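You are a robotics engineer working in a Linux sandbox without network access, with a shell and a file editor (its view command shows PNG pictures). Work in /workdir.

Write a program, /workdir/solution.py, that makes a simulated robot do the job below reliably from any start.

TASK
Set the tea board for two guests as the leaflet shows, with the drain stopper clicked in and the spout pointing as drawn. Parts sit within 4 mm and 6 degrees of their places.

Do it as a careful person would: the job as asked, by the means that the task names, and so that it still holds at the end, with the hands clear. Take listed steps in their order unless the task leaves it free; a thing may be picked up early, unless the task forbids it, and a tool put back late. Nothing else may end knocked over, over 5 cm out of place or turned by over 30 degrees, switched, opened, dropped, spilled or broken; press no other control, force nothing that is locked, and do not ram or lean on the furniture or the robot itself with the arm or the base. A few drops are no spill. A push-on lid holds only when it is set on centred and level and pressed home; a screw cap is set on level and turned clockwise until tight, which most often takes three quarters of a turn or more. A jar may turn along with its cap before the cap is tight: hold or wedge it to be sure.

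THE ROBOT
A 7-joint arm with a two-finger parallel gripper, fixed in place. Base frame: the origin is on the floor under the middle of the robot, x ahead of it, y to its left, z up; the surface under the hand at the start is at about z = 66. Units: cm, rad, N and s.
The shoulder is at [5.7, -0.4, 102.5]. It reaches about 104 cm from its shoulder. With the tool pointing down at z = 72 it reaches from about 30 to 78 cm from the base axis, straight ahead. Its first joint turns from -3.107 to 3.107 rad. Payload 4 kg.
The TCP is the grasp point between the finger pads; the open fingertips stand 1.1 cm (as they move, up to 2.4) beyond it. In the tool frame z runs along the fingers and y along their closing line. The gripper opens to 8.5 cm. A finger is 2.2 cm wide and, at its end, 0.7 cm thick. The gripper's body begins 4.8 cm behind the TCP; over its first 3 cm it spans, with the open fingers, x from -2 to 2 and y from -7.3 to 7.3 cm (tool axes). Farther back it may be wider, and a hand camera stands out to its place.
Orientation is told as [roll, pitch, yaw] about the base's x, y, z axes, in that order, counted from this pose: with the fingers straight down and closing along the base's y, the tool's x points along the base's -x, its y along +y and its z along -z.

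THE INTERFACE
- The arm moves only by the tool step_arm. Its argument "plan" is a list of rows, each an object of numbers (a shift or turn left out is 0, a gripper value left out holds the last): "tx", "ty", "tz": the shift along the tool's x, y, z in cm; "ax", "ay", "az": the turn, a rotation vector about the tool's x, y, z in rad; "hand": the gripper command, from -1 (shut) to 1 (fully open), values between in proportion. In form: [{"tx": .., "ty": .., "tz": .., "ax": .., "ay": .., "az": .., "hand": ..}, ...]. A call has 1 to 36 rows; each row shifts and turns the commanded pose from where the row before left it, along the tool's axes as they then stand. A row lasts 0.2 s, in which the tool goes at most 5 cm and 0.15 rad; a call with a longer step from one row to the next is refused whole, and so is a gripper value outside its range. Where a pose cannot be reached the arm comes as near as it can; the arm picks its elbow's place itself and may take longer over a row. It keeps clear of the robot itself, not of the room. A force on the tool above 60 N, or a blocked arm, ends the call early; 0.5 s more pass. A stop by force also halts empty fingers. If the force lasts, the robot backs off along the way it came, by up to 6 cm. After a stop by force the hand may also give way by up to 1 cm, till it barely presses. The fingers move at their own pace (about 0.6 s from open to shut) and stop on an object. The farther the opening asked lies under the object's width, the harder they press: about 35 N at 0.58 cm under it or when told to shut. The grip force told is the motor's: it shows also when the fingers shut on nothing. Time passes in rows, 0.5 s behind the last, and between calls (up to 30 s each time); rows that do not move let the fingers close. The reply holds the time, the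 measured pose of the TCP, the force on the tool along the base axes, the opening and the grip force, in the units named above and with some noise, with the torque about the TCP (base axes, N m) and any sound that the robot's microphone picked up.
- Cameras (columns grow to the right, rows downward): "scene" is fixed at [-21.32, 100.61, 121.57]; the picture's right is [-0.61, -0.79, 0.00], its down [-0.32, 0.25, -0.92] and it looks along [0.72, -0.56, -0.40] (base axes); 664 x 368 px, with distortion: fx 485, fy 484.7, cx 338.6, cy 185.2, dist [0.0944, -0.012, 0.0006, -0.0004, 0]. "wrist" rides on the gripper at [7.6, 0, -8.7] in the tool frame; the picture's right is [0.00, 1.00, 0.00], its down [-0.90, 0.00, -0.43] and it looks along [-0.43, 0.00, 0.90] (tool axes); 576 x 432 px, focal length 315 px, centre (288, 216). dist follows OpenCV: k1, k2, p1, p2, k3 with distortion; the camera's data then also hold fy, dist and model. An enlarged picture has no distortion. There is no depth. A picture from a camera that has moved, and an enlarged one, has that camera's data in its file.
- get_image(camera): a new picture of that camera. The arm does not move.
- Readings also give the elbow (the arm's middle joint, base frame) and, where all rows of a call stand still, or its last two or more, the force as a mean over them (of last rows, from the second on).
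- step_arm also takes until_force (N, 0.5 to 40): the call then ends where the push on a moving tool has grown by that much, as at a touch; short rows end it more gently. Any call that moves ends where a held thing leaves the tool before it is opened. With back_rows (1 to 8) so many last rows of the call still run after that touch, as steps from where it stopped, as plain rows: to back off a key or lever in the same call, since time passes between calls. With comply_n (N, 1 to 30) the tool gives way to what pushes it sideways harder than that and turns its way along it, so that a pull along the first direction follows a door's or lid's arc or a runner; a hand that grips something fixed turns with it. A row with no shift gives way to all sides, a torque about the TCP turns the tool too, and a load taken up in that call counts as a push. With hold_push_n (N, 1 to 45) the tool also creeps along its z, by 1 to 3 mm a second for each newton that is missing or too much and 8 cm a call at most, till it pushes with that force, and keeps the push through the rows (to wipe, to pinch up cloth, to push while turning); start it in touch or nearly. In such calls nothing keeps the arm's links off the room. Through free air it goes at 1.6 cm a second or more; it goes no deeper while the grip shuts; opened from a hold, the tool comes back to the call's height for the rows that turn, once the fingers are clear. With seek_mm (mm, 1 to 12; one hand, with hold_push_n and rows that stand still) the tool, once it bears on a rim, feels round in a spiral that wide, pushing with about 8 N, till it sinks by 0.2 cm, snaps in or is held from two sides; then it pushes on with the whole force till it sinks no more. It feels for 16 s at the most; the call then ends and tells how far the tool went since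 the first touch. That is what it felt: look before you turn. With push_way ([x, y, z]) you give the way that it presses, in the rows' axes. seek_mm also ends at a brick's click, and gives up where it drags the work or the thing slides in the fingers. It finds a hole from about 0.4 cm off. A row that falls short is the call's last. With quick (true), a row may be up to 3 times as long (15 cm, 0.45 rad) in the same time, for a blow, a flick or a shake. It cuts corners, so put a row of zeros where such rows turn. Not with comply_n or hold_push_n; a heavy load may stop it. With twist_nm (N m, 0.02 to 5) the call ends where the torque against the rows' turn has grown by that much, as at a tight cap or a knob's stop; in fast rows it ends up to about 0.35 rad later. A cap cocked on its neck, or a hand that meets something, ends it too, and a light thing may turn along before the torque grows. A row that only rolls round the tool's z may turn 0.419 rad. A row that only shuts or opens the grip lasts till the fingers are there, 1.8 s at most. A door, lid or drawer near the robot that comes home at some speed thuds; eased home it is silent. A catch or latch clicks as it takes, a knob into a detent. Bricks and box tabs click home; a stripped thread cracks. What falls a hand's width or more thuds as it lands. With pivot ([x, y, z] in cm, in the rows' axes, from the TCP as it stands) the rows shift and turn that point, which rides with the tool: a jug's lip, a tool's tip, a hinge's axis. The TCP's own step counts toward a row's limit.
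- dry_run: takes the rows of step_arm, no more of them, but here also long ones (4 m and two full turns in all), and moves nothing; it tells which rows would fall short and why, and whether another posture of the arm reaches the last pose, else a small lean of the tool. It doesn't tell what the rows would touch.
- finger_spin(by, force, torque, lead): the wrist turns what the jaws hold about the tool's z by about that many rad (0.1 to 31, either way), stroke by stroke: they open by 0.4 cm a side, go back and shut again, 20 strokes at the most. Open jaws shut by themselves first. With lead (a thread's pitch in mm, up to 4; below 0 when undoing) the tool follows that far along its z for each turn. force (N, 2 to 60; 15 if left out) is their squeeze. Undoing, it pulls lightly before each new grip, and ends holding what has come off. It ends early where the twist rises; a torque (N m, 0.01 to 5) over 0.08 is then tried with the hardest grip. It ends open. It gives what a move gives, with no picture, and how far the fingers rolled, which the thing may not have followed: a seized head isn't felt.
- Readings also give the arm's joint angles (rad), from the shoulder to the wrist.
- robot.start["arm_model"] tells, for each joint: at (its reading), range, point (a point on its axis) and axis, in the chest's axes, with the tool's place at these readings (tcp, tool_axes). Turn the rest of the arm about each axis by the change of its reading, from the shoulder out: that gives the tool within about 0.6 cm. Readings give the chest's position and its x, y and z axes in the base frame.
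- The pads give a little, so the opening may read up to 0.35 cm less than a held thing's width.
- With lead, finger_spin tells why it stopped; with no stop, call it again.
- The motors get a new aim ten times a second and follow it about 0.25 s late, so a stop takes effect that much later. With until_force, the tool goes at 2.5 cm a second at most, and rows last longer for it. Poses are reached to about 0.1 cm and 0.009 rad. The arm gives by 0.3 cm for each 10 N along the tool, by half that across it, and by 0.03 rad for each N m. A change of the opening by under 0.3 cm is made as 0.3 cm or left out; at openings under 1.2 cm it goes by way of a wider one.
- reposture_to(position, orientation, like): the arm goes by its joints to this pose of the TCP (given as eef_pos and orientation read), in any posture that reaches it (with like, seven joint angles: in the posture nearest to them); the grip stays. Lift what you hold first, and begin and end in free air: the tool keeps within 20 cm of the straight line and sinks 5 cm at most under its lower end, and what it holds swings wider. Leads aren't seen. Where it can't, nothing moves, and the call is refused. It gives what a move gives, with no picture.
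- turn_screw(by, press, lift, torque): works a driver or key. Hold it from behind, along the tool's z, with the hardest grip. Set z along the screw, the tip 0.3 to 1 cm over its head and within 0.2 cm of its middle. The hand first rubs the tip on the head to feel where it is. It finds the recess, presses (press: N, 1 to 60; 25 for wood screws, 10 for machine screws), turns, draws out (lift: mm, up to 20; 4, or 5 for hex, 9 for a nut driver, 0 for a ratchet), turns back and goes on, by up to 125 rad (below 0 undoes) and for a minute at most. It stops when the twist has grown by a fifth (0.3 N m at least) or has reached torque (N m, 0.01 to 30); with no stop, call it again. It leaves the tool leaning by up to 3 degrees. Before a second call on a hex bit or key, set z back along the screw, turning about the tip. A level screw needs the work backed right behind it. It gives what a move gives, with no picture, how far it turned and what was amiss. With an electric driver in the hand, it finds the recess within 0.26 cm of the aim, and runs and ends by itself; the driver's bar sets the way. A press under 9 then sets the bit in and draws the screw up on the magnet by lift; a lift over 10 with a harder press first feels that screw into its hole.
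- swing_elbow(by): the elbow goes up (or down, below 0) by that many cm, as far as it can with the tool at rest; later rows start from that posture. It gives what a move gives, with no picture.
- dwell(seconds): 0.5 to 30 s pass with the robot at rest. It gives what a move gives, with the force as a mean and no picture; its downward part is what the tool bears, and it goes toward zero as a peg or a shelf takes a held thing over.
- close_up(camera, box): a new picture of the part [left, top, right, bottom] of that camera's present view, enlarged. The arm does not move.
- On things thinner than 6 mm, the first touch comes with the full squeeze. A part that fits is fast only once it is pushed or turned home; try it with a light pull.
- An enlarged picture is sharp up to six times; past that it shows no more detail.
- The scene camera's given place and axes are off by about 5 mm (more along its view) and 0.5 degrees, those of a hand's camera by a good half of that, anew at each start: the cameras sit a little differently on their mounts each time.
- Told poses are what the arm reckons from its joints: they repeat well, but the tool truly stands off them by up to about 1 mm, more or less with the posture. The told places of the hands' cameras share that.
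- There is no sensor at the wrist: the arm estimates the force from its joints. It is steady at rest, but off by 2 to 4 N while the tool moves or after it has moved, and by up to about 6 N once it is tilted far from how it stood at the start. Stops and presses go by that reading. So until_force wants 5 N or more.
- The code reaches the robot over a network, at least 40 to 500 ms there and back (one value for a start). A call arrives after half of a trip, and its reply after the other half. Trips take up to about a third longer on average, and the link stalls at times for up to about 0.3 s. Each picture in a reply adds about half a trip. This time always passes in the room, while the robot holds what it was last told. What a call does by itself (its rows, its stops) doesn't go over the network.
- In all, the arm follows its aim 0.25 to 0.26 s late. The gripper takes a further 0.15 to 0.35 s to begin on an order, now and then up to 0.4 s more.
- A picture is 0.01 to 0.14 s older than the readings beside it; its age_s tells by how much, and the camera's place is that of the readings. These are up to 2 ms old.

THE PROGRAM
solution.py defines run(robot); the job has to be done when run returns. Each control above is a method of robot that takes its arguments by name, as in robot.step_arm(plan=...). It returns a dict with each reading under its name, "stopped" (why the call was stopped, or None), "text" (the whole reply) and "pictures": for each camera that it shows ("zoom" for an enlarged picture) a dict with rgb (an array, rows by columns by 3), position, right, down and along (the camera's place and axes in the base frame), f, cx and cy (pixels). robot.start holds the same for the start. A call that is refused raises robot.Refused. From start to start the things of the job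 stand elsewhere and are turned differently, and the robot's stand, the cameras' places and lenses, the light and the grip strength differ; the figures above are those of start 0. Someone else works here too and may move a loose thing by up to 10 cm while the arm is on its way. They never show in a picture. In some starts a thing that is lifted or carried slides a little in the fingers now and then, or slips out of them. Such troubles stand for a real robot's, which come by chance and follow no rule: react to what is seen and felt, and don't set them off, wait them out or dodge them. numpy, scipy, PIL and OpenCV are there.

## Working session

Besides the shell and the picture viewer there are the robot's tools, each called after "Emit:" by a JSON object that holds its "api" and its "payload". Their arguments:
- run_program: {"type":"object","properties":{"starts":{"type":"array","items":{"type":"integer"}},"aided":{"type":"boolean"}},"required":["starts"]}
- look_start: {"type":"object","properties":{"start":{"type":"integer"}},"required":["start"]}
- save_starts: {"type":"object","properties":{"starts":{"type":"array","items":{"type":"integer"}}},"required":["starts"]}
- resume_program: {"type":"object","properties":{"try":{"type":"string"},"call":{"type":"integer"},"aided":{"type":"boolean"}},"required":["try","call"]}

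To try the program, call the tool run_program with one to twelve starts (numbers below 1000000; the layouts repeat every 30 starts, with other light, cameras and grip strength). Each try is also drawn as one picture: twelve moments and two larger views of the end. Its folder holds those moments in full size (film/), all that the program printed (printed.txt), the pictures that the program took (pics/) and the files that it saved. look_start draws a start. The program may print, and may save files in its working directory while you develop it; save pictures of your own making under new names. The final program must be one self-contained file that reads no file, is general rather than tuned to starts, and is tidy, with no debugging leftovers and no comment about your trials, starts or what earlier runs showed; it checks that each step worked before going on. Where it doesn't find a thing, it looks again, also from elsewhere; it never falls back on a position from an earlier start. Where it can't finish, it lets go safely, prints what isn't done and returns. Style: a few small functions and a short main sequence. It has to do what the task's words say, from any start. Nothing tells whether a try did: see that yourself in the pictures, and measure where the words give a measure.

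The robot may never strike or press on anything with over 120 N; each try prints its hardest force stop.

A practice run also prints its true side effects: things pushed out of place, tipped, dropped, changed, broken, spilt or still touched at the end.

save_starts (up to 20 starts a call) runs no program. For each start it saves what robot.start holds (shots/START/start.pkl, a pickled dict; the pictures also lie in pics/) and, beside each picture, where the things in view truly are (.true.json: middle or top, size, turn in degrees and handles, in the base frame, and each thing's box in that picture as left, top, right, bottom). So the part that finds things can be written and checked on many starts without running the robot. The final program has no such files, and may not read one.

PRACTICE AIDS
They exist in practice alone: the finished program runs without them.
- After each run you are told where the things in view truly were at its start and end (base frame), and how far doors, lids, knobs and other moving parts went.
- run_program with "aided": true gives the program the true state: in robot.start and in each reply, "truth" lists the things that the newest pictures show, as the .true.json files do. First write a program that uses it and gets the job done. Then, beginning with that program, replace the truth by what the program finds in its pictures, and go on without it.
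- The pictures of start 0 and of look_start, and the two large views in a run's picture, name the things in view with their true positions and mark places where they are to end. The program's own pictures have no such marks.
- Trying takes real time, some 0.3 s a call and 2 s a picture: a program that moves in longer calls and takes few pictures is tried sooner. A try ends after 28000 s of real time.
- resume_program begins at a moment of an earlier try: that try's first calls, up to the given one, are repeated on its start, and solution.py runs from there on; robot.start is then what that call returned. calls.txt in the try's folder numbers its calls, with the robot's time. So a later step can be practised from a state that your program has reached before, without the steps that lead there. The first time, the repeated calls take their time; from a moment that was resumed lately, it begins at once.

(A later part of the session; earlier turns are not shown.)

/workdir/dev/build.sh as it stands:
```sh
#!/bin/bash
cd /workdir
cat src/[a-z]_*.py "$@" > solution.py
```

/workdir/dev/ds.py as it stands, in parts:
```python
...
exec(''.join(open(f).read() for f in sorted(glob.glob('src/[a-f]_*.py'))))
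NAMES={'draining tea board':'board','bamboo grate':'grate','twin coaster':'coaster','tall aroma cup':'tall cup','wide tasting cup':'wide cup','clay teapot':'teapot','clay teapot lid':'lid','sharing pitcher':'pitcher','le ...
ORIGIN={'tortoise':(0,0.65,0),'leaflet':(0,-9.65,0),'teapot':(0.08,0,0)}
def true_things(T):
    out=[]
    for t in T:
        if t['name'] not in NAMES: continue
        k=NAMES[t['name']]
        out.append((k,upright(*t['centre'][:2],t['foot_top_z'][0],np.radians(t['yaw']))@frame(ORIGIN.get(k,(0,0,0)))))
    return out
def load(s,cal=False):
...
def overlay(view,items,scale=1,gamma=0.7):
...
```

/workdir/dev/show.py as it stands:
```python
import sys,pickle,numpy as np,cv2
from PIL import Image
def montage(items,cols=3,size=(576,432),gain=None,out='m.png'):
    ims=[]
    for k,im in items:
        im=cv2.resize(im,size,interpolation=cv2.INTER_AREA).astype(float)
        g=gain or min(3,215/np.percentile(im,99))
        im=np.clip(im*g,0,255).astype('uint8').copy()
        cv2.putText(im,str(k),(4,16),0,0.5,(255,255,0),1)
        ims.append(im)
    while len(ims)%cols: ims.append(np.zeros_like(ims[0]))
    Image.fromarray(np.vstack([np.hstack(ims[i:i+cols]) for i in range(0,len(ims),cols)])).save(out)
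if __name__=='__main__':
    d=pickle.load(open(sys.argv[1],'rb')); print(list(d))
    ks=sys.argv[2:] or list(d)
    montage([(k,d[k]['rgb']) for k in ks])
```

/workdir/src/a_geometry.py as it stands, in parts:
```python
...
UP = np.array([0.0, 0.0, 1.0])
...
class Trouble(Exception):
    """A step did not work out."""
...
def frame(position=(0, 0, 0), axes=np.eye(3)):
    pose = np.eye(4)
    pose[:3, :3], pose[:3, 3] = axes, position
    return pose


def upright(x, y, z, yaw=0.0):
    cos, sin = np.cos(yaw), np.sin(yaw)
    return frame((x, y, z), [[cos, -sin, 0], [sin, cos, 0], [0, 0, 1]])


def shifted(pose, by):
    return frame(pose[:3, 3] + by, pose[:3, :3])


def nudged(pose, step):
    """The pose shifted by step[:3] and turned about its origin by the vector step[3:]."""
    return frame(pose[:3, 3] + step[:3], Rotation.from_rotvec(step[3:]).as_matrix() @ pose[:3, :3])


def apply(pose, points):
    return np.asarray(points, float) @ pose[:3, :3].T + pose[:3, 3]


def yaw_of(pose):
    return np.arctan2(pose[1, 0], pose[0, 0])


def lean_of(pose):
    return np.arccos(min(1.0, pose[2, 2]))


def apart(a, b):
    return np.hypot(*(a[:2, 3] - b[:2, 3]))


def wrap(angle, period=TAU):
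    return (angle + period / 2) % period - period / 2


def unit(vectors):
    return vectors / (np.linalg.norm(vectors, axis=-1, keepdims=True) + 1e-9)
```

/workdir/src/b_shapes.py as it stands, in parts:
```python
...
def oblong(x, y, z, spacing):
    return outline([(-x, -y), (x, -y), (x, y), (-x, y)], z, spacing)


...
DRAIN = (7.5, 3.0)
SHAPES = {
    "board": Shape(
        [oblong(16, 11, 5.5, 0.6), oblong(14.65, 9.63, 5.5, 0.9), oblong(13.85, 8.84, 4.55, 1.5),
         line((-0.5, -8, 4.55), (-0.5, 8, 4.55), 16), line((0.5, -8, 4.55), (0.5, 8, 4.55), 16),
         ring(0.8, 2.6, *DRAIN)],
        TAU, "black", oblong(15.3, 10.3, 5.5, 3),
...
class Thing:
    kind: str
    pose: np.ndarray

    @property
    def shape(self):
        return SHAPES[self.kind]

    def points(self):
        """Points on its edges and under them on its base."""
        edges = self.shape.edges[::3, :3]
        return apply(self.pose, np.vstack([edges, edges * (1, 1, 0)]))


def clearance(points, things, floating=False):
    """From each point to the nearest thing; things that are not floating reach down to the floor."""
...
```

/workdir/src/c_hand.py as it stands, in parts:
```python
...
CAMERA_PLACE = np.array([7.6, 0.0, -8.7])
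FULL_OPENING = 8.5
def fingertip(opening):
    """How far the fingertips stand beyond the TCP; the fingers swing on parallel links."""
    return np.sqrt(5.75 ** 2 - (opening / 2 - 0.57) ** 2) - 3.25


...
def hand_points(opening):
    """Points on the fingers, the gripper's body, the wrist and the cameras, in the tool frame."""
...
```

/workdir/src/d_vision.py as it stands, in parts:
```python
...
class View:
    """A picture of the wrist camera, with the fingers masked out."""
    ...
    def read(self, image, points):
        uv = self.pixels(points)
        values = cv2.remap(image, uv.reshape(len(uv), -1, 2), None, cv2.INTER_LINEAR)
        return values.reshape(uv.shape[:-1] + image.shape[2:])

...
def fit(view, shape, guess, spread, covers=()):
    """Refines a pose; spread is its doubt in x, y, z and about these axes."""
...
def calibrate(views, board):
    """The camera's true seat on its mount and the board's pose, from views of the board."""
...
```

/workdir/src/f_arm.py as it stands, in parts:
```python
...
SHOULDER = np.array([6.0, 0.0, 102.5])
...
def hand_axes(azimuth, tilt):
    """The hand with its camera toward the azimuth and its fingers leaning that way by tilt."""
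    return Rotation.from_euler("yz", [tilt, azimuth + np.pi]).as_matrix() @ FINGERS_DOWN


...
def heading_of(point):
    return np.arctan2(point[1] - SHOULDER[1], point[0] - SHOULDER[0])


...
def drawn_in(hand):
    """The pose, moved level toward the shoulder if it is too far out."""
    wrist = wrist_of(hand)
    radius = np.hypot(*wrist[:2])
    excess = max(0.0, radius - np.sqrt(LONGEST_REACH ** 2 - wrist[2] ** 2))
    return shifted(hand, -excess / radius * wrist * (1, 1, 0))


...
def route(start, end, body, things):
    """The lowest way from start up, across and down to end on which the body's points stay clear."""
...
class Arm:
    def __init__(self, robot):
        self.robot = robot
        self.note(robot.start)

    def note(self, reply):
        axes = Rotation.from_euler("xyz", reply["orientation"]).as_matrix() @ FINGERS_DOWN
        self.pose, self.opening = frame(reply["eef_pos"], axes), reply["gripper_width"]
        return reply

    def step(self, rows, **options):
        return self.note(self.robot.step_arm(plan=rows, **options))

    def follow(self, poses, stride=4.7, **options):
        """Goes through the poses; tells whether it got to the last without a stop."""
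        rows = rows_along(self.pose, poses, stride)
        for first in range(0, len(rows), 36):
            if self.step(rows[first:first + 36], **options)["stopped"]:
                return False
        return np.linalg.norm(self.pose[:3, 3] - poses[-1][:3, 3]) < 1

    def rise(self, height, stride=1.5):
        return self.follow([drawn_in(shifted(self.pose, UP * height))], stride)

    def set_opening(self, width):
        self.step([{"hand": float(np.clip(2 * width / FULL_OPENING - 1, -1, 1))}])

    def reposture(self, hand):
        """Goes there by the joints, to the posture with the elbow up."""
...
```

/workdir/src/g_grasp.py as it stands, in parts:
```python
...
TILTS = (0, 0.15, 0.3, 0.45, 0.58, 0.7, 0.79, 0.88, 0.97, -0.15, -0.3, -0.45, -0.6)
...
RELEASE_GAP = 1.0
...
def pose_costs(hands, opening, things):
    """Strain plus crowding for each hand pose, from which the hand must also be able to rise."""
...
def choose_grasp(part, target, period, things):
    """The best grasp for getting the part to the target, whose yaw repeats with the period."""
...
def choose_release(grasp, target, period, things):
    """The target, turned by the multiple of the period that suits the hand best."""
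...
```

```bash
cd /workdir && cut -c1-620 runs/012_start1/dev.txt
```

```text
start eef_pos: [58.68, 29.6, 72.85] | force: [-0.2, 1.3, -1.2] | ft_torque: [0.05, -0.11, 0.11] []
down 2.2 eef_pos: [58.73, 29.62, 71.58] | force: [0.1, 0.9, 0.7] | ft_torque: [0.03, 0.0, 0.13] | stopped in row 12: the force on the tool changed by as much as was asked; the commanded pose now lies on the row's line, as far along as the tool got ['stopped in row 12']
push 10 eef_pos: [58.76, 29.64, 71.56] | force: [-2.3, -0.3, 10.7] | mean force: [-1.74, -0.09, 9.09] | ft_torque: [-0.06, 0.11, 0.13] ['mean force']
push 18 eef_pos: [58.77, 29.67, 71.54] | force: [-5.3, -2.1, 18.9] | mean force: [-4.61, -1.73, 17.16] | ft_torque: [-0.08, 0.18, 0.13] ['mean force']
push 28 eef_pos: [58.83, 29.68, 71.07] | force: [-7.4, -4.5, 26.8] | mean force: [-7.33, -3.99, 25.69] | ft_torque: [0.04, 0.22, 0.12] | heard: snap ['mean force', 'heard']
still eef_pos: [58.83, 29.69, 71.07] | force: [-7.3, -4.4, 27.2] | mean force: [-7.48, -4.37, 27.05] | ft_torque: [0.02, 0.25, 0.18] ['mean force']
down -0.9 eef_pos: [58.83, 29.68, 71.07] | force: [-2.1, -0.9, 13.2] | ft_torque: [0.06, 0.06, 0.16] []
down -0.2 eef_pos: [58.83, 29.68, 71.07] | force: [-0.8, -0.3, 9.9] | ft_torque: [0.14, 0.03, 0.16] []
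still eef_pos: [58.83, 29.68, 71.07] | force: [-0.8, -0.3, 9.9] | mean force: [-0.79, -0.32, 9.92] | ft_torque: [0.12, 0.02, 0.14] ['mean force']
down -0.2 eef_pos: [58.83, 29.68, 71.07] | force: [0.4, 0.5, 6.6] | ft_torque: [0.13, -0.03, 0.17] []
still eef_pos: [58.83, 29.68, 71.07] | force: [0.4, 0.4, 6.7] | mean force: [0.4, 0.4, 6.68] | ft_torque: [0.14, 0.0, 0.19] ['mean force']
down -0.3 eef_pos: [58.83, 29.68, 71.07] | force: [2.6, 1.7, 1.7] | ft_torque: [0.16, -0.05, 0.19] []
still eef_pos: [58.83, 29.68, 71.07] | force: [2.5, 1.7, 1.7] | mean force: [2.61, 1.7, 1.79] | ft_torque: [0.17, -0.06, 0.17] ['mean force']
[{'name': 'draining tea board', 'centre': [55.5, 37.0, 68.7], 'size': [32.0, 22.0, 5.5], 'yaw': -90.0, 'tilt': 0, 'foot_top_z': [66.0, 71.5]}, {'name': 'bamboo grate', 'centre': [52.3, 69.7, 67.4], 'size': [14.5, 19.0, 2.8], 'yaw': 49.0, 'tilt': 0, 'foot_top_z': [66.0, 68.8]}, {'name': 'twin coaster', 'centre': [60.6, 10.3, 66.6], 'size': [11.0, 5.4, 1.3], 'yaw': -90.0, 'tilt': 0, 'foot_top_z': [66.0, 67.3]}, {'name': 'tall aroma cup', 'centre': [38.9, 50.7, 68.6], 'size': [3.4, 3.2, 5.2], 'yaw': -78.0, 'tilt': 0, 'foot_top_z': [66.0, 71.2]}, {'name': 'wide tasting cup', 'centre': [38.6, 33.8, 67.5], 'size': [5.0
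{'stopped': None, 'text': 'would fall short: row 2 (row 2: joint 4 at its end (1 is at the shoulder); short by 52.0 cm and 0.0 rad; no clear posture reaches the last pose from here)', 'would fall short': 'row 2 (row 2: joint 4 at its end (1 is at the shoulder); short by 52.0 cm and 0.0 rad; no clear posture reaches the last pose from here)', 'truth': [{'name': 'draining tea board', 'centre': [55.5, 37.0, 68.7], 'size': [32.0, 22.0, 5.5], 'yaw': -90.0, 'tilt': 0, 'foot_top_z': [66.0, 71.5]}, {'name': 'bamboo grate', 'centre': [52.3, 69.7, 67.4], 'size': [14.5, 19.0, 2.8], 'yaw': 49.0, 'tilt': 0, 'foot_top_z': [66.
{'stopped': None, 'text': 'every row is in reach', 'every row is in reach': '', 'truth': [{'name': 'draining tea board', 'centre': [55.5, 37.0, 68.7], 'size': [32.0, 22.0, 5.5], 'yaw': -90.0, 'tilt': 0, 'foot_top_z': [66.0, 71.5]}, {'name': 'bamboo grate', 'centre': [52.3, 69.7, 67.4], 'size': [14.5, 19.0, 2.8], 'yaw': 49.0, 'tilt': 0, 'foot_top_z': [66.0, 68.8]}, {'name': 'twin coaster', 'centre': [60.6, 10.3, 66.6], 'size': [11.0, 5.4, 1.3], 'yaw': -90.0, 'tilt': 0, 'foot_top_z': [66.0, 67.3]}, {'name': 'tall aroma cup', 'centre': [38.9, 50.7, 68.6], 'size': [3.4, 3.2, 5.2], 'yaw': -78.0, 'tilt': 0, 'foot_top_z
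```

```bash
cd /workdir && cat > dev/t_log.py <<'E'
from ds import *
np.set_printoptions(precision=2,suppress=True,linewidth=200)
L=pickle.load(open(sys.argv[1]+'/log.pkl','rb'))
def tt(l):
    return [Thing(k,p) for k,p in true_things(l['truth'])],[t for t in l['truth'] if t['name'] in NAMES]
b=[t for t in tt(L[0])[0] if t.kind=='board'][0]
m,bp=calibrate([View(l['pic'],l['hand'],l['opening'],np.eye(4)) for l in L[:3]],b.pose)
print('mount',m[:3,3],Rotation.from_matrix(m[:3,:3]).as_rotvec()*100,bp[:3,3]-b.pose[:3,3])
ims=[]
for l in L[3:]:
    v=View(l['pic'],l['hand'],l['opening'],m); W,raw=tt(l); k=l['tag'].split(' ',1)[1]; ph=l['tag'].split()[0]
    tcp=apply(l['hand'],(0,0,12 if ph in('before','after') else 1))
    t=min([t for t in W if t.kind==k],key=lambda t:np.linalg.norm(t.pose[:3,3]-tcp))
    sp=(.2,.2,.04,0,0,.03*(t.shape.period>0)) if ph=='before' else (.2,.2,.2,.03,.03,.03*(t.shape.period>0))
    f=fit(v,t.shape,t.pose,sp,[o for o in W if o is not t])
    print(f"{l['tag']:18}",f.pose[:3,3]-t.pose[:3,3],'lean %.1f(%d) yaw %.1f sup %.2f vis %.2f'%(np.degrees(lean_of(f.pose)),raw[W.index(t)]['tilt'],np.degrees(wrap(yaw_of(f.pose)-yaw_of(t.pose))),f.support,f.in_view),end='   ')
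    if ph in('hover','after'):
        bb=[t for t in W if t.kind=={'lid':'teapot','sieve':'pitcher','tall cup':'coaster','wide cup':'coaster'}.get(k,'board')]
        bb=min(bb,key=lambda o:apart(o.pose,t.pose))
        g=fit(v,bb.shape,bb.pose,(.2,.2,.05,0,0,.01),[o for o in W if o is not bb])
        print(bb.kind,g.pose[:3,3]-bb.pose[:3,3],'sup %.2f vis %.2f'%(g.support,g.in_view),end='')
        if ph==sys.argv[2]: ims.append((k,overlay(v,[(k,f.pose),(bb.kind,g.pose)])))
    print()
montage([ims[i] for i in (0,3,4,5,6,7,8,11,13)],gain=1)
E
export OMP_NUM_THREADS=1; python dev/t_log.py runs/011_start1 hover
```

```text
mount [-0.08 -0.    0.28] [-0.01 -0.12 -0.03] [ 0.1  -0.06  0.  ]
before stopper     [ 0.09 -0.06  0.  ] lean 0.0(0) yaw 0.0 sup 0.97 vis 1.00   
lifted stopper     [ 0.02 -0.02  0.  ] lean 0.6(0) yaw -0.0 sup 0.93 vis 0.48   
hover stopper      [ 0.01 -0.07  0.05] lean 0.4(0) yaw -0.0 sup 0.98 vis 0.48   board [ 0.12 -0.01  0.05] sup 0.89 vis 0.39
after stopper      [ 0.06 -0.01 -0.01] lean 0.2(0) yaw -0.0 sup 0.95 vis 1.00   board [ 0.12 -0.06  0.01] sup 0.88 vis 0.55
before grate       [ 0.09 -0.03  0.12] lean 0.0(0) yaw 0.2 sup 0.74 vis 0.99   
lifted grate       [ 0.13 -0.04  0.26] lean 0.1(0) yaw 0.3 sup 0.92 vis 0.58   
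hover grate        [0.06 0.   0.33] lean 0.6(0) yaw 0.3 sup 0.93 vis 0.58   board [-0.22  0.07  0.  ] sup 0.96 vis 0.14
after grate        [ 0.27 -0.06  0.67] lean 0.4(4) yaw -0.9 sup 0.50 vis 0.98   board [ 0.07 -0.05  0.03] sup 0.76 vis 0.57
before grate       [ 0.06 -0.01  0.11] lean 0.0(0) yaw -0.5 sup 0.76 vis 0.95   
lifted grate       [0.11 0.   0.36] lean 0.8(1) yaw -0.5 sup 0.93 vis 0.62   
hover grate        [ 0.12 -0.04  0.28] lean 0.2(0) yaw 0.0 sup 0.92 vis 0.61   board [ 0.13 -0.    0.03] sup 0.61 vis 0.08
after grate        [0.11 0.01 0.45] lean 0.2(5) yaw -0.1 sup 0.40 vis 0.95   board [ 0.07 -0.12  0.03] sup 0.72 vis 0.40
before teapot      [ 0.08 -0.07 -0.  ] lean 0.0(0) yaw -0.9 sup 0.75 vis 1.00   
lifted teapot      [0.07 0.03 0.14] lean 1.0(0) yaw -2.1 sup 0.45 vis 0.92   
hover teapot       [ 0.01 -0.05  0.14] lean 0.7(0) yaw -1.7 sup 0.46 vis 0.92   board [ 0.11 -0.05  0.02] sup 0.67 vis 0.24
after teapot       [ 0.04 -0.17  0.1 ] lean 1.2(4) yaw -0.6 sup 0.65 vis 1.00   board [ 0.05 -0.09  0.06] sup 0.71 vis 0.47
before tortoise    [ 0.06 -0.11 -0.  ] lean 0.0(0) yaw 0.2 sup 0.82 vis 1.00   
lifted tortoise    [ 0.09 -0.13  0.16] lean 0.8(0) yaw 0.1 sup 0.70 vis 0.80   
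hover tortoise     [-0.04  0.03  0.03] lean 0.6(0) yaw 0.1 sup 0.76 vis 0.81   board [ 0.09 -0.06  0.01] sup 0.81 vis 0.19
after tortoise     [-0.08 -0.03  0.03] lean 1.1(5) yaw -0.4 sup 0.71 vis 1.00   board [ 0.09 -0.05  0.02] sup 0.74 vis 0.45
before pitcher     [ 0.15 -0.04  0.01] lean 0.0(0) yaw 0.0 sup 0.61 vis 0.91   
lifted pitcher     [-0.    0.02  0.14] lean 1.1(0) yaw 0.0 sup 0.55 vis 0.66   
hover pitcher      [ 0.03 -0.08  0.17] lean 0.9(0) yaw 0.0 sup 0.65 vis 0.68   board [ 0.07 -0.08  0.05] sup 0.78 vis 0.35
after pitcher      [ 0.04 -0.04  0.15] lean 0.8(0) yaw -0.0 sup 0.80 vis 0.91   board [ 0.08 -0.02  0.04] sup 0.80 vis 0.59
before lid         [ 0.04 -0.05  0.01] lean 0.0(0) yaw 0.0 sup 0.72 vis 1.00   
lifted lid         [ 0.02 -0.05  0.07] lean 0.6(0) yaw 0.0 sup 0.79 vis 0.58   
hover lid          [ 0.05 -0.02  0.16] lean 0.3(0) yaw 0.0 sup 0.79 vis 0.58   teapot [-0.06 -0.01  0.  ] sup 0.44 vis 0.55
after lid          [0.09 0.16 0.18] lean 1.3(4) yaw -0.0 sup 0.67 vis 1.00   teapot [0.09 0.06 0.  ] sup 0.63 vis 0.52
before sieve       [0.09 0.04 0.  ] lean 0.0(0) yaw 0.0 sup 0.67 vis 1.00   
lifted sieve       [-0.01 -0.03  0.  ] lean 1.0(0) yaw 0.0 sup 0.81 vis 0.77   
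hover sieve        [ 0.02 -0.01  0.05] lean 0.9(0) yaw 0.0 sup 0.78 vis 0.80   pitcher [ 0.11 -0.06 -0.  ] sup 0.57 vis 0.48
after sieve        [0.07 0.01 0.01] lean 0.3(0) yaw 0.0 sup 0.70 vis 1.00   pitcher [0. 0. 0.] sup 0.00 vis 0.02
before coaster     [ 0.08 -0.06  0.01] lean 0.0(0) yaw -0.3 sup 0.81 vis 1.00   
lifted coaster     [ 0.14 -0.01  0.07] lean 0.3(0) yaw -0.1 sup 0.87 vis 0.89   
hover coaster      [0.06 0.   0.06] lean 0.2(0) yaw -0.3 sup 0.85 vis 0.88   board [ 0.04 -0.05 -0.  ] sup 0.83 vis 0.22
after coaster      [ 0.09 -0.07  0.22] lean 1.0(4) yaw -0.1 sup 0.78 vis 1.00   board [ 0.09 -0.08  0.08] sup 0.85 vis 0.53
before coaster     [ 0.1  -0.02  0.01] lean 0.0(0) yaw 0.1 sup 0.88 vis 1.00   
lifted coaster     [ 0.08 -0.02  0.05] lean 0.3(0) yaw 0.4 sup 0.87 vis 0.88   
hover coaster      [ 0.13 -0.06  0.04] lean 0.5(0) yaw 0.2 sup 0.88 vis 0.88   board [ 0.08 -0.11  0.01] sup 0.84 vis 0.11
after coaster      [ 0.15 -0.08 -0.03] lean 0.3(0) yaw 0.2 sup 0.87 vis 1.00   board [ 0.12 -0.06  0.02] sup 0.88 vis 0.33
before wide cup    [ 0.06 -0.04  0.01] lean 0.0(0) yaw 0.0 sup 0.64 vis 1.00   
lifted wide cup    [ 0.1  -0.06  0.  ] lean 0.4(0) yaw -0.0 sup 0.64 vis 0.72   
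hover wide cup     [ 0.06 -0.04 -0.01] lean 0.1(0) yaw 0.0 sup 0.61 vis 0.69   coaster [-0.1   0.07  0.03] sup 0.70 vis 0.67
after wide cup     [-0.01 -0.09  0.17] lean 0.3(4) yaw -0.0 sup 0.72 vis 1.00   coaster [-0.05  0.02  0.02] sup 0.79 vis 0.64
before wide cup    [0.12 0.02 0.01] lean 0.0(0) yaw 0.0 sup 0.65 vis 1.00   
lifted wide cup    [ 0.04 -0.02  0.05] lean 0.4(0) yaw -0.0 sup 0.56 vis 0.69   
hover wide cup     [ 0.04 -0.01 -0.01] lean 0.3(0) yaw -0.0 sup 0.65 vis 0.68   coaster [ 0.11 -0.07  0.01] sup 0.88 vis 0.68
after wide cup     [ 0.08 -0.03  0.13] lean 1.1(0) yaw -0.0 sup 0.74 vis 1.00   coaster [ 0.12 -0.07 -0.  ] sup 0.87 vis 0.63
before tall cup    [ 0.13 -0.02  0.01] lean 0.0(0) yaw 0.0 sup 0.63 vis 0.89   
lifted tall cup    [ 0.04 -0.02  0.16] lean 1.1(0) yaw 0.0 sup 0.69 vis 0.61   
hover tall cup     [ 0.03 -0.05  0.2 ] lean 0.9(0) yaw 0.0 sup 0.70 vis 0.62   coaster [-0.02 -0.23  0.02] sup 0.59 vis 0.35
after tall cup     [-0.02 -0.13  0.19] lean 0.4(4) yaw 0.0 sup 0.66 vis 0.94   coaster [ 0.01 -0.17  0.01] sup 0.72 vis 0.37
before tall cup    [ 0.13 -0.05  0.01] lean 0.0(0) yaw 0.0 sup 0.68 vis 0.89   
lifted tall cup    [ 0.   -0.02  0.2 ] lean 1.0(1) yaw 0.0 sup 0.81 vis 0.54   
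hover tall cup     [ 0.03 -0.06  0.19] lean 0.6(1) yaw 0.0 sup 0.76 vis 0.54   coaster [ 0.12 -0.09  0.01] sup 0.83 vis 0.37
after tall cup     [ 0.05 -0.03  0.18] lean 0.7(0) yaw 0.0 sup 0.66 vis 0.89   coaster [ 0.11 -0.05  0.01] sup 0.85 vis 0.38
```

View /workdir/m.png

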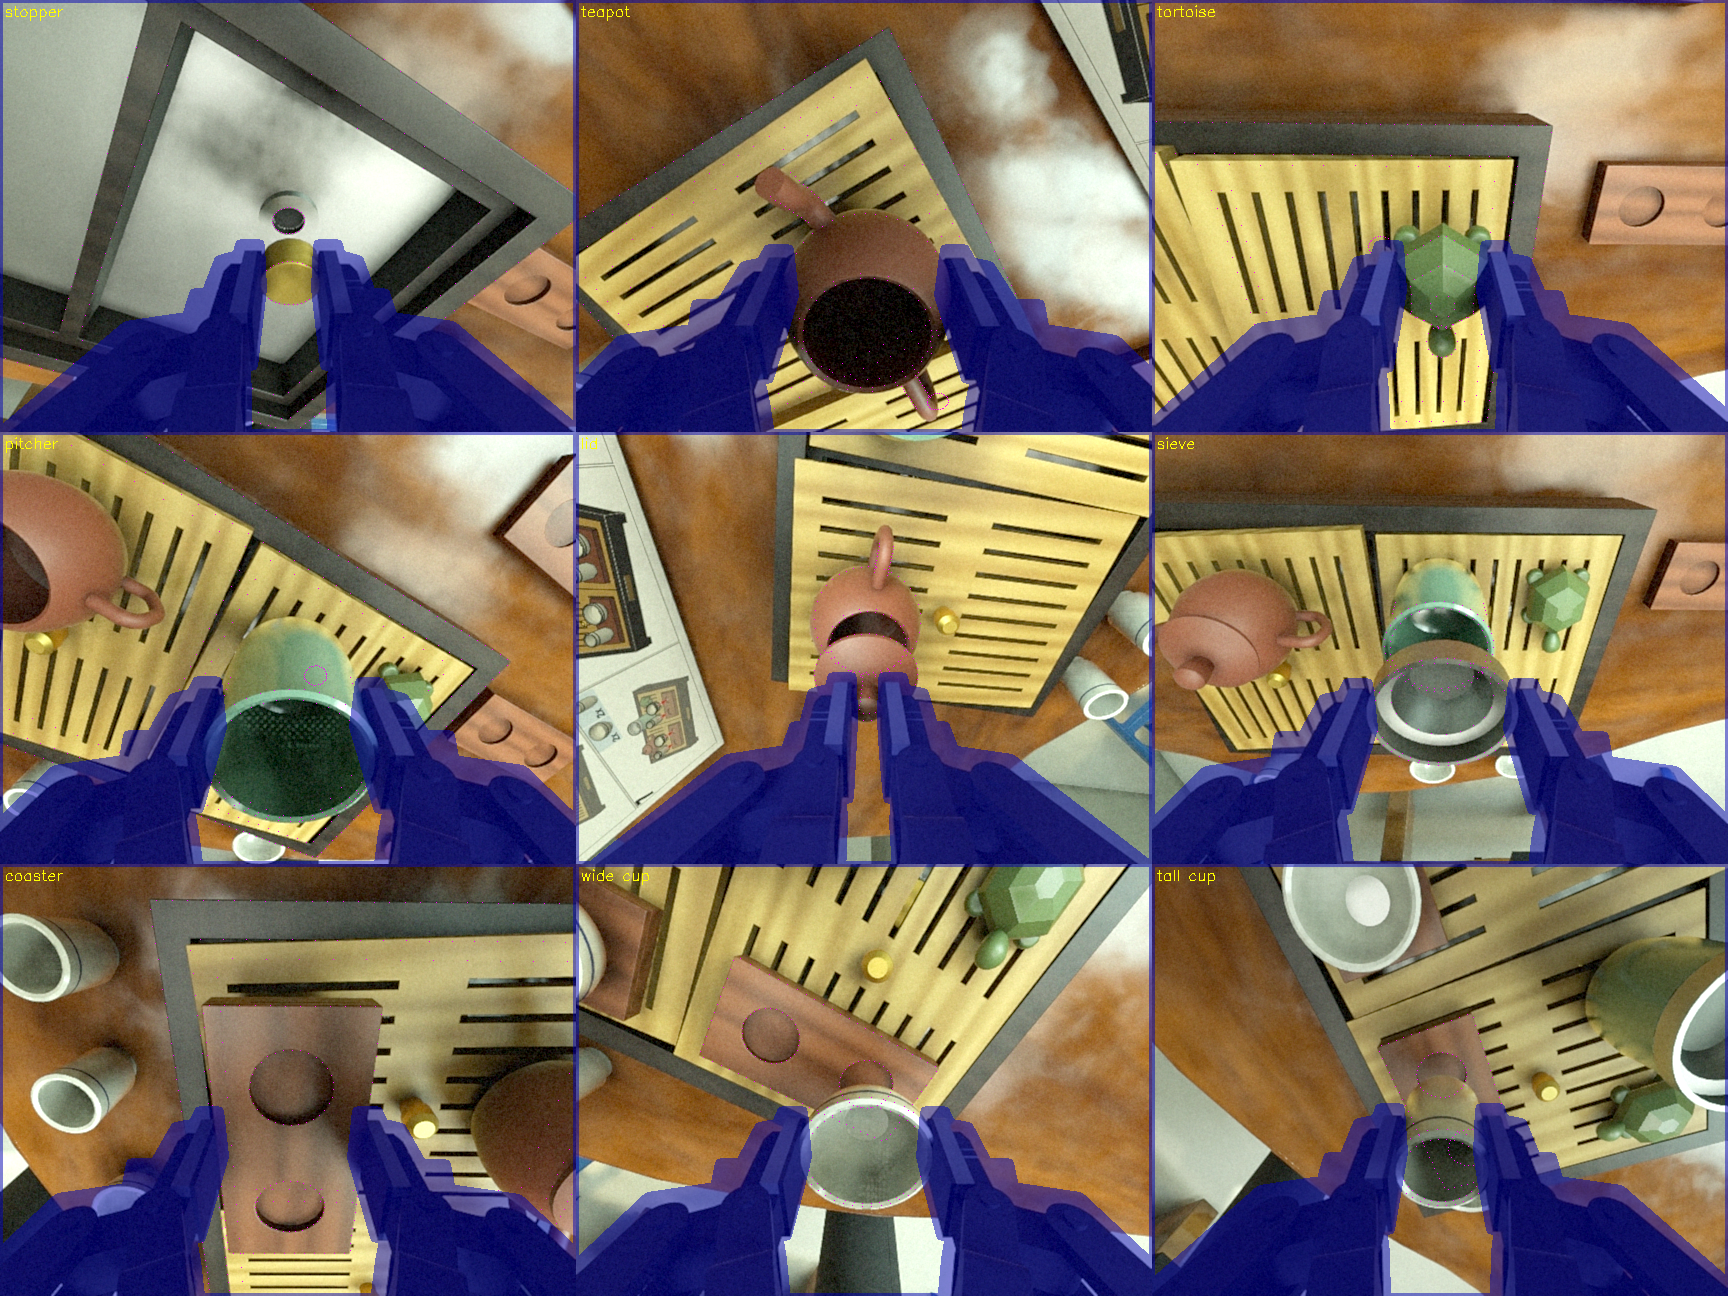

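```bash
cd /workdir && python - <<'E'
s=open('src/b_shapes.py').read()
s=s.replace('''    kind: str
    pose: np.ndarray

    @property
    def shape(self):
        return SHAPES[self.kind]
''','''    kind: str
    pose: np.ndarray
    base: "Thing" = None    # that it was set on

    def __post_init__(self):
        self.shape = SHAPES[self.kind]
''')
s=s.replace("[oblong(16, 11, 5.5, 0.6), oblong(14.65, 9.63, 5.5, 0.9), oblong(13.85, 8.84, 4.55, 1.5),","[oblong(16, 11, 5.5, 0.6), oblong(13.85, 8.84, 4.55, 1.0),")
open('src/b_shapes.py','w').write(s)
s=open('src/f_arm.py').read()
s=s.replace('''        self.robot = robot
        self.note(robot.start)
''','''        self.robot, self.snaps = robot, 0
        self.grasp = None       # while a part is held
        self.note(robot.start)
''')
s=s.replace('''reply["gripper_width"]
        return reply
''','''reply["gripper_width"]
        self.snaps += any(sound in str(reply.get("heard")) for sound in ("snap", "click"))
        if self.grasp:
            self.grasp.part.pose = self.pose @ np.linalg.inv(self.grasp.hand)
        return reply
''')
s=s.replace('''    def set_opening(self, width):
''','''    def touch(self, goal, force=6):
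        """Creeps toward the goal; tells whether it met something on the way."""
        return not self.follow([goal], 0.15, until_force=force)

    def set_opening(self, width):
''')
open('src/f_arm.py','w').write(s)
E
cat > src/h_scene.py <<'E'
# ---------------------------------------------------------------- the things on the table

SEEN = 0.4      # support from which a thing counts as being where it is expected


class Scene:
    """The things on the table as they were last seen, and the arm that looks at them."""

    def __init__(self, arm):
        self.arm, self.mount, self.things, self.board = arm, np.eye(4), [], None

    def travel(self, goal):
        """Takes the hand, and what it holds, over everything to a pose in free air."""
        arm = self.arm
        body, things = hand_points(arm.opening), self.things
        if arm.grasp:
            body = np.vstack([body, apply(np.linalg.inv(arm.pose), arm.grasp.part.points())])
            things = [thing for thing in things if not rests_on(thing, arm.grasp.part)]
        if not arm.follow(route(arm.pose, drawn_in(goal), body, things)):
            raise Trouble("the hand did not get where it was sent")

    def look(self):
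        picture = self.arm.robot.get_image(camera="wrist")["pictures"]["wrist"]
        return View(picture, self.arm.pose, self.arm.opening, self.mount)

    def move(self, thing, pose):
        """Notes a thing's new pose; what stands on it goes along."""
        change = pose @ np.linalg.inv(thing.pose)
        for other in self.things:
            if rests_on(other, thing):
                other.pose = change @ other.pose

    def fit(self, view, thing, shift, rise=0.03, lean=0.0):
        """The thing's fit near its noted pose, with these doubts about its place, height and lean."""
        turn = min(shift / thing.shape.radius, 0.1) if thing.shape.period else 0
        covers = [other for other in self.things
                  if other is not thing and apart(other.pose, thing.pose) < thing.shape.radius + other.shape.radius + 8]
        return fit(view, thing.shape, thing.pose, (shift, shift, rise, lean, lean, turn), covers)

    def measure(self, view, thing):
        """Updates the pose of a standing thing; tells whether it was seen near where it was."""
        near, wide = self.fit(view, thing, 0.15), self.fit(view, thing, 0.6)
        seen = wide if wide.support > near.support + 0.08 else near
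        if seen.support > SEEN:
            self.move(thing, seen.pose)
        return seen.support > SEEN

    def measure_held(self, view):
        """Updates how the held part lies in the hand; tells whether it was seen there."""
        grasp = self.arm.grasp
        near, wide = self.fit(view, grasp.part, 0.1, 0.08, 0.01), self.fit(view, grasp.part, 0.3, 0.4, 0.06)
        seen = wide if wide.support > near.support + 0.08 else near
        if seen.support > SEEN:
            grasp.part.pose, grasp.hand = seen.pose, np.linalg.inv(seen.pose) @ self.arm.pose
        return seen.support > SEEN


def rests_on(thing, base):
    return thing is base or (thing.base is not None and rests_on(thing.base, base))


E
cat > src/j_steps.py <<'E'
# ---------------------------------------------------------------- handling one part

@dataclass(eq=False)
class Place:
    kind: str
    spot: tuple             # in the frame of what the part stands on
    on: "Place" = None      # None is the board
    part: Thing = None

    def base(self, scene):
        return self.on.part if self.on else scene.board

    def pose(self, scene):
        base = self.base(scene).pose
        return upright(*apply(base, self.spot), yaw_of(base))


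def viewpoint(hand):
    """Where the hand looks from at what it grips in this pose."""
    return shifted(hand, -11 * hand[:3, 2])


def best_grasp(scene, place):
    """The best grasp of a part for the place, and the period of the yaws that it can be set down with."""
    parts = [place.part] if place.part else [thing for thing in scene.things
                                             if thing.kind == place.kind and not thing.base]
    for period in (SHAPES[place.kind].period, 0):
        grasps = [choose_grasp(part, place.pose(scene), period, scene.things) for part in parts]
        grasp = min(grasps, key=lambda one: one.cost)
        if grasp.hand is not None:
            break
    return grasp, period


def approach(scene, place):
    """Goes over a part for the place, till it is seen to stand where its grasp was chosen for."""
    scene.arm.set_opening(FULL_OPENING)
    for _ in range(6):
        grasp, period = best_grasp(scene, place)
        part, planned = grasp.part, grasp.part.pose
        if grasp.hand is None:
            draw_nearer(scene, part)
            continue
        scene.travel(viewpoint(part.pose @ grasp.hand))
        view = scene.look()
        if not scene.measure(view, part):
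            scene.search(part)
        elif not scene.update_around(view, part) and apart(planned, part.pose) < 0.5:
            return grasp, period
    raise Trouble(f"the {place.kind} could not be made out")


def pick_up(scene, grasp):
    arm, part = scene.arm, grasp.part
    hand = part.pose @ grasp.hand
    arm.set_opening(grasp.opening)
    above = shifted(hand, UP * (part.shape.height - grasp.grip.lowest + 1.5))
    arm.follow([shifted(above, UP * 3), above], 3)
    if not arm.follow([hand], 0.5, until_force=10):
        raise Trouble(f"the fingers met something on their way to the {part.kind}")
    arm.set_opening(0)
    if abs(arm.opening - grasp.grip.width) > 0.45:
        raise Trouble(f"the fingers did not close on the {part.kind}")
    held = np.linalg.inv(arm.pose) @ part.pose
    held[1, 3] = np.linalg.inv(grasp.hand)[1, 3]
    grasp.hand, part.base, arm.grasp = np.linalg.inv(held), None, grasp
    arm.rise(3, 0.8)
    check_held(arm)


def check_held(arm):
    if arm.opening < arm.grasp.grip.width - 0.6:
        raise Trouble(f"the {arm.grasp.part.kind} slipped out of the fingers")


def line_up(scene, place, period):
    """Brings the held part over its place, by sight of both; gives the pose that it is to get."""
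    arm, grasp = scene.arm, scene.arm.grasp
    target = choose_release(grasp, place.pose(scene), period, scene.things)
    turn = upright(0, 0, 0, yaw_of(target) - yaw_of(place.pose(scene)))
    scene.travel(shifted(target, UP * 3) @ grasp.hand)
    for _ in range(3):
        check_held(arm)
        view = scene.look()
        if not scene.measure_held(view):
            raise Trouble(f"the {place.kind} was not seen in the hand")
        if not scene.measure(view, place.base(scene)):
            raise Trouble(f"the {place.base(scene).kind} was not seen under the {place.kind}")
        target = place.pose(scene) @ turn
        if apart(target, grasp.part.pose) < 0.4 and lean_of(grasp.part.pose) < 0.04:
            break
        arm.follow([shifted(target, UP * 3) @ grasp.hand], 1.5)
    return target


def tip_in(scene, target):
    """Dips the grate's outer corner into the board, slides it home there and levels it."""
    arm, axes = scene.arm, scene.board.pose[:3, :3]
    signs = np.sign([(target[:3, 3] - scene.board.pose[:3, 3]) @ axes[:, 0], (SHOULDER - target[:3, 3]) @ axes[:, 1], 0])
    way, corner = axes @ signs, axes @ (signs * (7.25, 9.5, 0))
    downhill = unit(axes @ (signs * (9.5, 7.25, 0)))
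    tipped = nudged(target, np.r_[UP * 1.15, np.cross(UP, downhill) * 0.85 / (corner @ downhill)])
    poses = [shifted(tipped, UP * 1.2 - 0.3 * way), shifted(tipped, -0.3 * way), shifted(tipped, 0.2 * way),
             shifted(target, UP * 0.3 + 0.2 * way)]
    arm.follow([pose @ arm.grasp.hand for pose in poses], 0.2)


def lower(scene, target):
    """Lowers the held part till it bears on something; tells how far over the target that is."""
    arm, grasp = scene.arm, scene.arm.grasp
    if grasp.part.kind == "grate" and abs(wrap(yaw_of(target) - yaw_of(scene.board.pose), np.pi)) < 0.02:
        tip_in(scene, target)
    else:
        arm.follow([shifted(target, UP * 1.1) @ grasp.hand], 0.8)
        arm.follow([shifted(target, UP * 0.8) @ grasp.hand], 0.15)
    arm.touch(shifted(arm.pose, UP * (target[2, 3] - 1 - grasp.part.pose[2, 3])))
    return grasp.part.pose[2, 3] - target[2, 3]


def let_go(arm):
    """Opens the fingers a little and lifts them clear of the part."""
    part = arm.grasp.part
    arm.grasp = None
    arm.set_opening(min(arm.opening + RELEASE_GAP, FULL_OPENING))
    arm.follow([drawn_in(shifted(arm.pose, UP * height)) for height in (0.5, 1.2, 2.2, 3.4, 4.6)], 1.5)
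    part.pose = upright(*part.pose[:3, 3], yaw_of(part.pose))


def set_down(scene, place, period):
    arm, grasp = scene.arm, scene.arm.grasp
    for retry in (True, True, False):
        target = line_up(scene, place, period)
        height = lower(scene, target)
        check_held(arm)
        if height < 0.25 or not retry:
            break
        arm.rise(2, 0.8)
    hand = arm.pose
    let_go(arm)
    place.part, grasp.part.base = grasp.part, place.base(scene)
    grasp.part.pose[2, 3] = target[2, 3]
    arm.set_opening(FULL_OPENING)
    scene.travel(viewpoint(hand))


def error_of(scene, place):
    """How far the part is noted to be from its place, as a share of what is accepted."""
    target, part = place.pose(scene), place.part
    turn = wrap(yaw_of(part.pose) - yaw_of(target), part.shape.period) if part.shape.period else 0
    return max(apart(part.pose, target) / 0.25, abs(turn) / 0.055)


def sits_right(scene, place):
    """Looks at a part that was set down, and at what it stands on."""
    view, part = scene.look(), place.part
    scene.measure(view, scene.board)
    if not scene.measure(view, part):
        scene.search(part)
        return False
    period = part.shape.period or 1e-6
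    turn = yaw_of(part.pose) - yaw_of(place.pose(scene))
    part.pose = part.pose @ upright(0, 0, 0, wrap(turn, period) - turn)
    return error_of(scene, place) < 1


def press_home(scene, stopper):
    """Presses the stopper with the shut fingertips till it snaps in."""
    arm, snaps = scene.arm, scene.arm.snaps
    hand = fingertip_pose(apply(stopper.pose, UP * stopper.shape.height), scene.things)
    arm.set_opening(0)
    scene.travel(shifted(hand, UP * 1))
    arm.touch(shifted(hand, -UP * 0.6))
    for force in (28, 35, 42):
        if arm.snaps == snaps:
            arm.step([{}] * 15, hold_push_n=force, push_way=(-UP @ arm.pose[:3, :3]).tolist())
    arm.rise(3, 0.5)
    arm.rise(4)
    return arm.snaps > snaps


def fingertip_pose(point, things):
    """The easiest hand pose that has the shut fingertips' lowest edge on this point."""
    hands, tilts = [], []
    for tilt, azimuth in product(TILTS[:7], heading_of(point) + np.array([0, -0.6, 0.6])):
        axes = hand_axes(azimuth, tilt)
        hands.append(frame(point + axes @ (min(1.1, 5 * tilt), 0, -fingertip(0)), axes))
        tilts.append(tilt)
    hands = np.array(hands)
    costs = pose_costs(np.array([shifted(hand, UP * 0.7) for hand in hands]), 0, things) + 3 * np.array(tilts)
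    if not np.isfinite(costs.min()):
        raise Trouble("a fingertip cannot get there")
    return hands[costs.argmin()]


def draw_nearer(scene, part):
    """Draws a coaster that cannot be gripped toward the robot, with a fingertip in one of its hollows."""
    if part.kind != "coaster":
        raise Trouble(f"the {part.kind} cannot be gripped where it stands")
    arm, others = scene.arm, [thing for thing in scene.things if thing is not part]
    pulls = [-5 * np.array([np.cos(a), np.sin(a), 0]) for a in heading_of(part.pose[:3, 3]) + np.array([0, -0.5, 0.5])]
    pull = max(pulls, key=lambda way: min(clearance(part.points() + way, others).min(), 2))
    hollow = max(apply(part.pose, [(-2.7, 0, 0.95), (2.7, 0, 0.95)]), key=lambda point: point @ pull)
    hand = fingertip_pose(hollow + 0.3 * unit(pull), others)
    arm.set_opening(0)
    scene.travel(shifted(hand, UP * 1.5))
    arm.touch(shifted(hand, -UP * 0.5))
    arm.follow([shifted(arm.pose, UP * 0.05 + pull)], 0.4, until_force=10)
    arm.rise(4)
    arm.set_opening(FULL_OPENING)
    part.pose = shifted(part.pose, pull)
    scene.travel(viewpoint(arm.pose))
    scene.search(part)


def fill(scene, place):
    """Gets a part into the place, with further tries where a step goes wrong."""
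    for _ in range(5):
        try:
            grasp, period = approach(scene, place)
            pick_up(scene, grasp)
            set_down(scene, place, period)
            if sits_right(scene, place) and (place.kind != "stopper" or press_home(scene, place.part)):
                return
            print(f"the {place.kind} does not sit right yet")
        except Trouble as trouble:
            print(trouble)
            recover(scene)
    raise Trouble(f"the {place.kind} could not be set in its place")


def recover(scene):
    raise Trouble("no recovery")


E
cat > src/z_main.py <<'E'
# ---------------------------------------------------------------- the job

def leaflet_places():
    """The leaflet's steps in their order; x runs to the right and y to the back of the board."""
    teapot, pitcher = Place("teapot", (-7.5, 5.2, 5.5)), Place("pitcher", (4.0, 5.5, 5.5))
    coasters = [Place("coaster", (x, -5.6, 5.5)) for x in (-7.3, 7.3)]
    return [Place("stopper", (*DRAIN, 2.15)),
            Place("grate", (-7.3, 0, 4.55)), Place("grate", (7.3, 0, 4.55)),
            teapot, Place("tortoise", (11.3, 5.5, 5.5)), pitcher,
            Place("lid", (0, 0, 4.5), teapot), Place("sieve", (0, 0, 5.0), pitcher),
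            *coasters,
            *[Place(kind, (x, 0, 0.92), coaster)
              for kind, x in (("wide cup", 2.7), ("tall cup", -2.7)) for coaster in coasters]]


def run(robot):
    scene, places = Scene(Arm(robot)), leaflet_places()
    try:
        scene.survey()
        for place in places:
            fill(scene, place)
    except Trouble as trouble:
        print("not done:", trouble)
E
cat > dev/logshim.py <<'E'


# ---- development only: logging
import pickle, traceback
NAMES={'draining tea board':'board','bamboo grate':'grate','twin coaster':'coaster','tall aroma cup':'tall cup','wide tasting cup':'wide cup','clay teapot':'teapot','clay teapot lid':'lid','sharing pitcher':'pitcher','leaf sieve':'sieve','clay tortoise':'tortoise','drain stopper':'stopper','leaflet':'leaflet'}
ORIGIN={'tortoise':(0,0.65,0),'leaflet':(0,-9.65,0),'teapot':(0.08,0,0)}
def true_things(T):
    out=[]
    for t in T:
        if t['name'] in NAMES:
            th=Thing(NAMES[t['name']],upright(*t['centre'][:2],t['foot_top_z'][0],np.radians(t['yaw']))@frame(ORIGIN.get(NAMES[t['name']],(0,0,0)))); th.raw=t; out.append(th)
    return out
LOG=[]; DEV=open('dev.txt','w'); STATE={'clock':0,'truth':[],'n':0}
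np.set_printoptions(precision=2,suppress=True)
def say(*a): print('%4d #%d'%(STATE['clock'],STATE['n']),*a,file=DEV,flush=True)
print_=print
def print(*a,**k):
    if k: return print_(*a,**k)
    say('PRINT',*a); print_(*a)
class Spy:
    def __init__(s,robot): s.r=robot; s.start=robot.start; s.Refused=robot.Refused
    def __getattr__(s,name):
        def call(**k):
            r=getattr(s.r,name)(**k); STATE['n']+=name!='dry_run'; STATE['clock']=r.get('clock',STATE['clock']); STATE['last']=r
            if 'joint angles' in r: STATE['joints']=r['joint angles']
            if r.get('stopped') and 'as was asked' not in r['stopped']: say('STOPPED',r['stopped'][:200],r.get('eef_pos'),r.get('joint angles'))
            if 'heard' in r: say('HEARD',r['heard'])
            if 'short' in r['text']: say('SHORT',[l[:200] for l in r['text'].split('\n') if 'short' in l],r.get('joint angles'))
            if name=='get_image': STATE['truth']=r.get('truth',[]); STATE['pic']=r['pictures']['wrist']
            return r
        return call
_look=Scene.look
def look(self):
    v=_look(self); import sys
    LOG.append(dict(tag=sys._getframe(1).f_code.co_name,pic=STATE['pic'],hand=self.arm.pose,opening=self.arm.opening,truth=STATE['truth'],mount=self.mount,n=STATE['n'],
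                    things=[(t.kind,t.pose.copy()) for t in self.things],held=self.arm.grasp.part.kind if self.arm.grasp else None))
    return v
Scene.look=look
def versus(thing):
    c=[t for t in true_things(STATE['truth']) if t.kind==thing.kind]
    if not c: return ''
    t=min(c,key=lambda t:apart(t.pose,thing.pose))
    return 'err %s yaw %.1f true tilt %d'%(thing.pose[:3,3]-t.pose[:3,3],np.degrees(wrap(yaw_of(thing.pose)-yaw_of(t.pose),thing.shape.period or 1e-6)),t.raw['tilt'])
_sfit=Scene.fit; SUP=[]
def sfit(self,*a,**k):
    f=_sfit(self,*a,**k); SUP.append(round(float(f.support),2)); return f
Scene.fit=sfit
_measure=Scene.measure
def measure(self,view,thing,*a,**k):
    import sys
    SUP.clear(); p=thing.pose; ok=_measure(self,view,thing,*a,**k); who=sys._getframe(1).f_code.co_name
    say('   ',who,thing.kind,'ok' if ok else 'MISSED',SUP,'moved',thing.pose[:3,3]-p[:3,3],versus(thing)); return ok
Scene.measure=measure
_held=Scene.measure_held
def held(self,view):
    thing=self.arm.grasp.part; SUP.clear(); p=thing.pose; ok=_held(self,view)
    say('    held',thing.kind,'ok' if ok else 'MISSED',SUP,'moved',thing.pose[:3,3]-p[:3,3],'lean %.1f'%np.degrees(lean_of(thing.pose)),versus(thing),'w',self.arm.opening); return ok
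Scene.measure_held=held
_pick=pick_up
def pick_up(scene,grasp):
    say('pick',grasp.part.kind,grasp.part.pose[:3,3],'tilt %.2f cost %.1f gap %.1f'%(np.arcsin(grasp.hand[2,0]),grasp.cost,grasp.opening-grasp.grip.width)); return _pick(scene,grasp)
_lower=lower
def lower(scene,target,*a):
    h=_lower(scene,target,*a); say('    touch %.2f'%h,(scene.arm.grasp.part.pose[:2,3]-target[:2,3]),np.array(STATE['joints'])); return h
_sits=sits_right
def sits_right(scene,place,*a):
    ok=_sits(scene,place,*a); say('    sits',place.kind,ok,'%.2f'%error_of(scene,place) if place.part else ''); return ok
_run=run
def run(robot):
    try: _run(Spy(robot))
    except Exception: say(traceback.format_exc()); print_('CRASH')
    finally: pickle.dump(LOG,open('log.pkl','wb'))
E
cat > dev/truthshim.py <<'E'
def survey(self):
    arm=self.arm; W=self.things=true_things(arm.robot.start['truth']); b=self.board=[t for t in W if t.kind=='board'][0]
    if not any(t.kind=='leaflet' for t in W): W.append(Thing('leaflet',upright(b.pose[0,3]+21,b.pose[1,3]+7,66,-np.pi/2)))
    h=heading_of(b.pose[:3,3]); views=[]
    arm.reposture(frame(b.pose[:3,3]+(-10*np.cos(h),-10*np.sin(h),42),hand_axes(h,0.6))); views.append(self.look())
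    for t in true_things(STATE['truth']):
        if t.kind=='leaflet': [w for w in W if w.kind=='leaflet'][0].pose=t.pose
    for da,z in ((-1.7,36),(0,28),(1.7,36)):
        az=h+da; R=hand_axes(az,.15)
        self.travel(frame(b.pose[:3,3]+[5*(np.cos(az)-np.cos(h)),5*(np.sin(az)-np.sin(h)),z+2.7]-R@CAMERA_PLACE,R)); views.append(self.look())
    self.mount,b.pose=calibrate(views,b.pose); say('mount',self.mount[:3,3],versus(b))
Scene.survey=survey
def search(self,part):
    self.look(); c=[t for t in true_things(STATE['truth']) if t.kind==part.kind and not any(o is not part and o.kind==t.kind and apart(o.pose,t.pose)<1 for o in self.things)]
    if not c: raise Trouble('not seen')
    t=min(c,key=lambda t:apart(t.pose,part.pose)); say('SEARCH',part.kind,part.pose[:3,3],'->',t.raw); part.pose=t.pose
    if t.raw['tilt']>20: raise Trouble('tipped')
Scene.search=search
Scene.update_around=lambda self,view,part: False
def recover(scene):
    arm=scene.arm; say('RECOVER',arm.pose[:3,3],arm.opening)
    if arm.grasp and arm.opening>arm.grasp.grip.width-0.6: raise Trouble('still held')
    part=arm.grasp.part if arm.grasp else None; arm.grasp=None
    arm.set_opening(8.5); arm.rise(7)
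    if part: scene.search(part)
E
dev/build.sh dev/logshim.py dev/truthshim.py; python -c "import solution"; rm dev.txt
```

```text
(no output)
```

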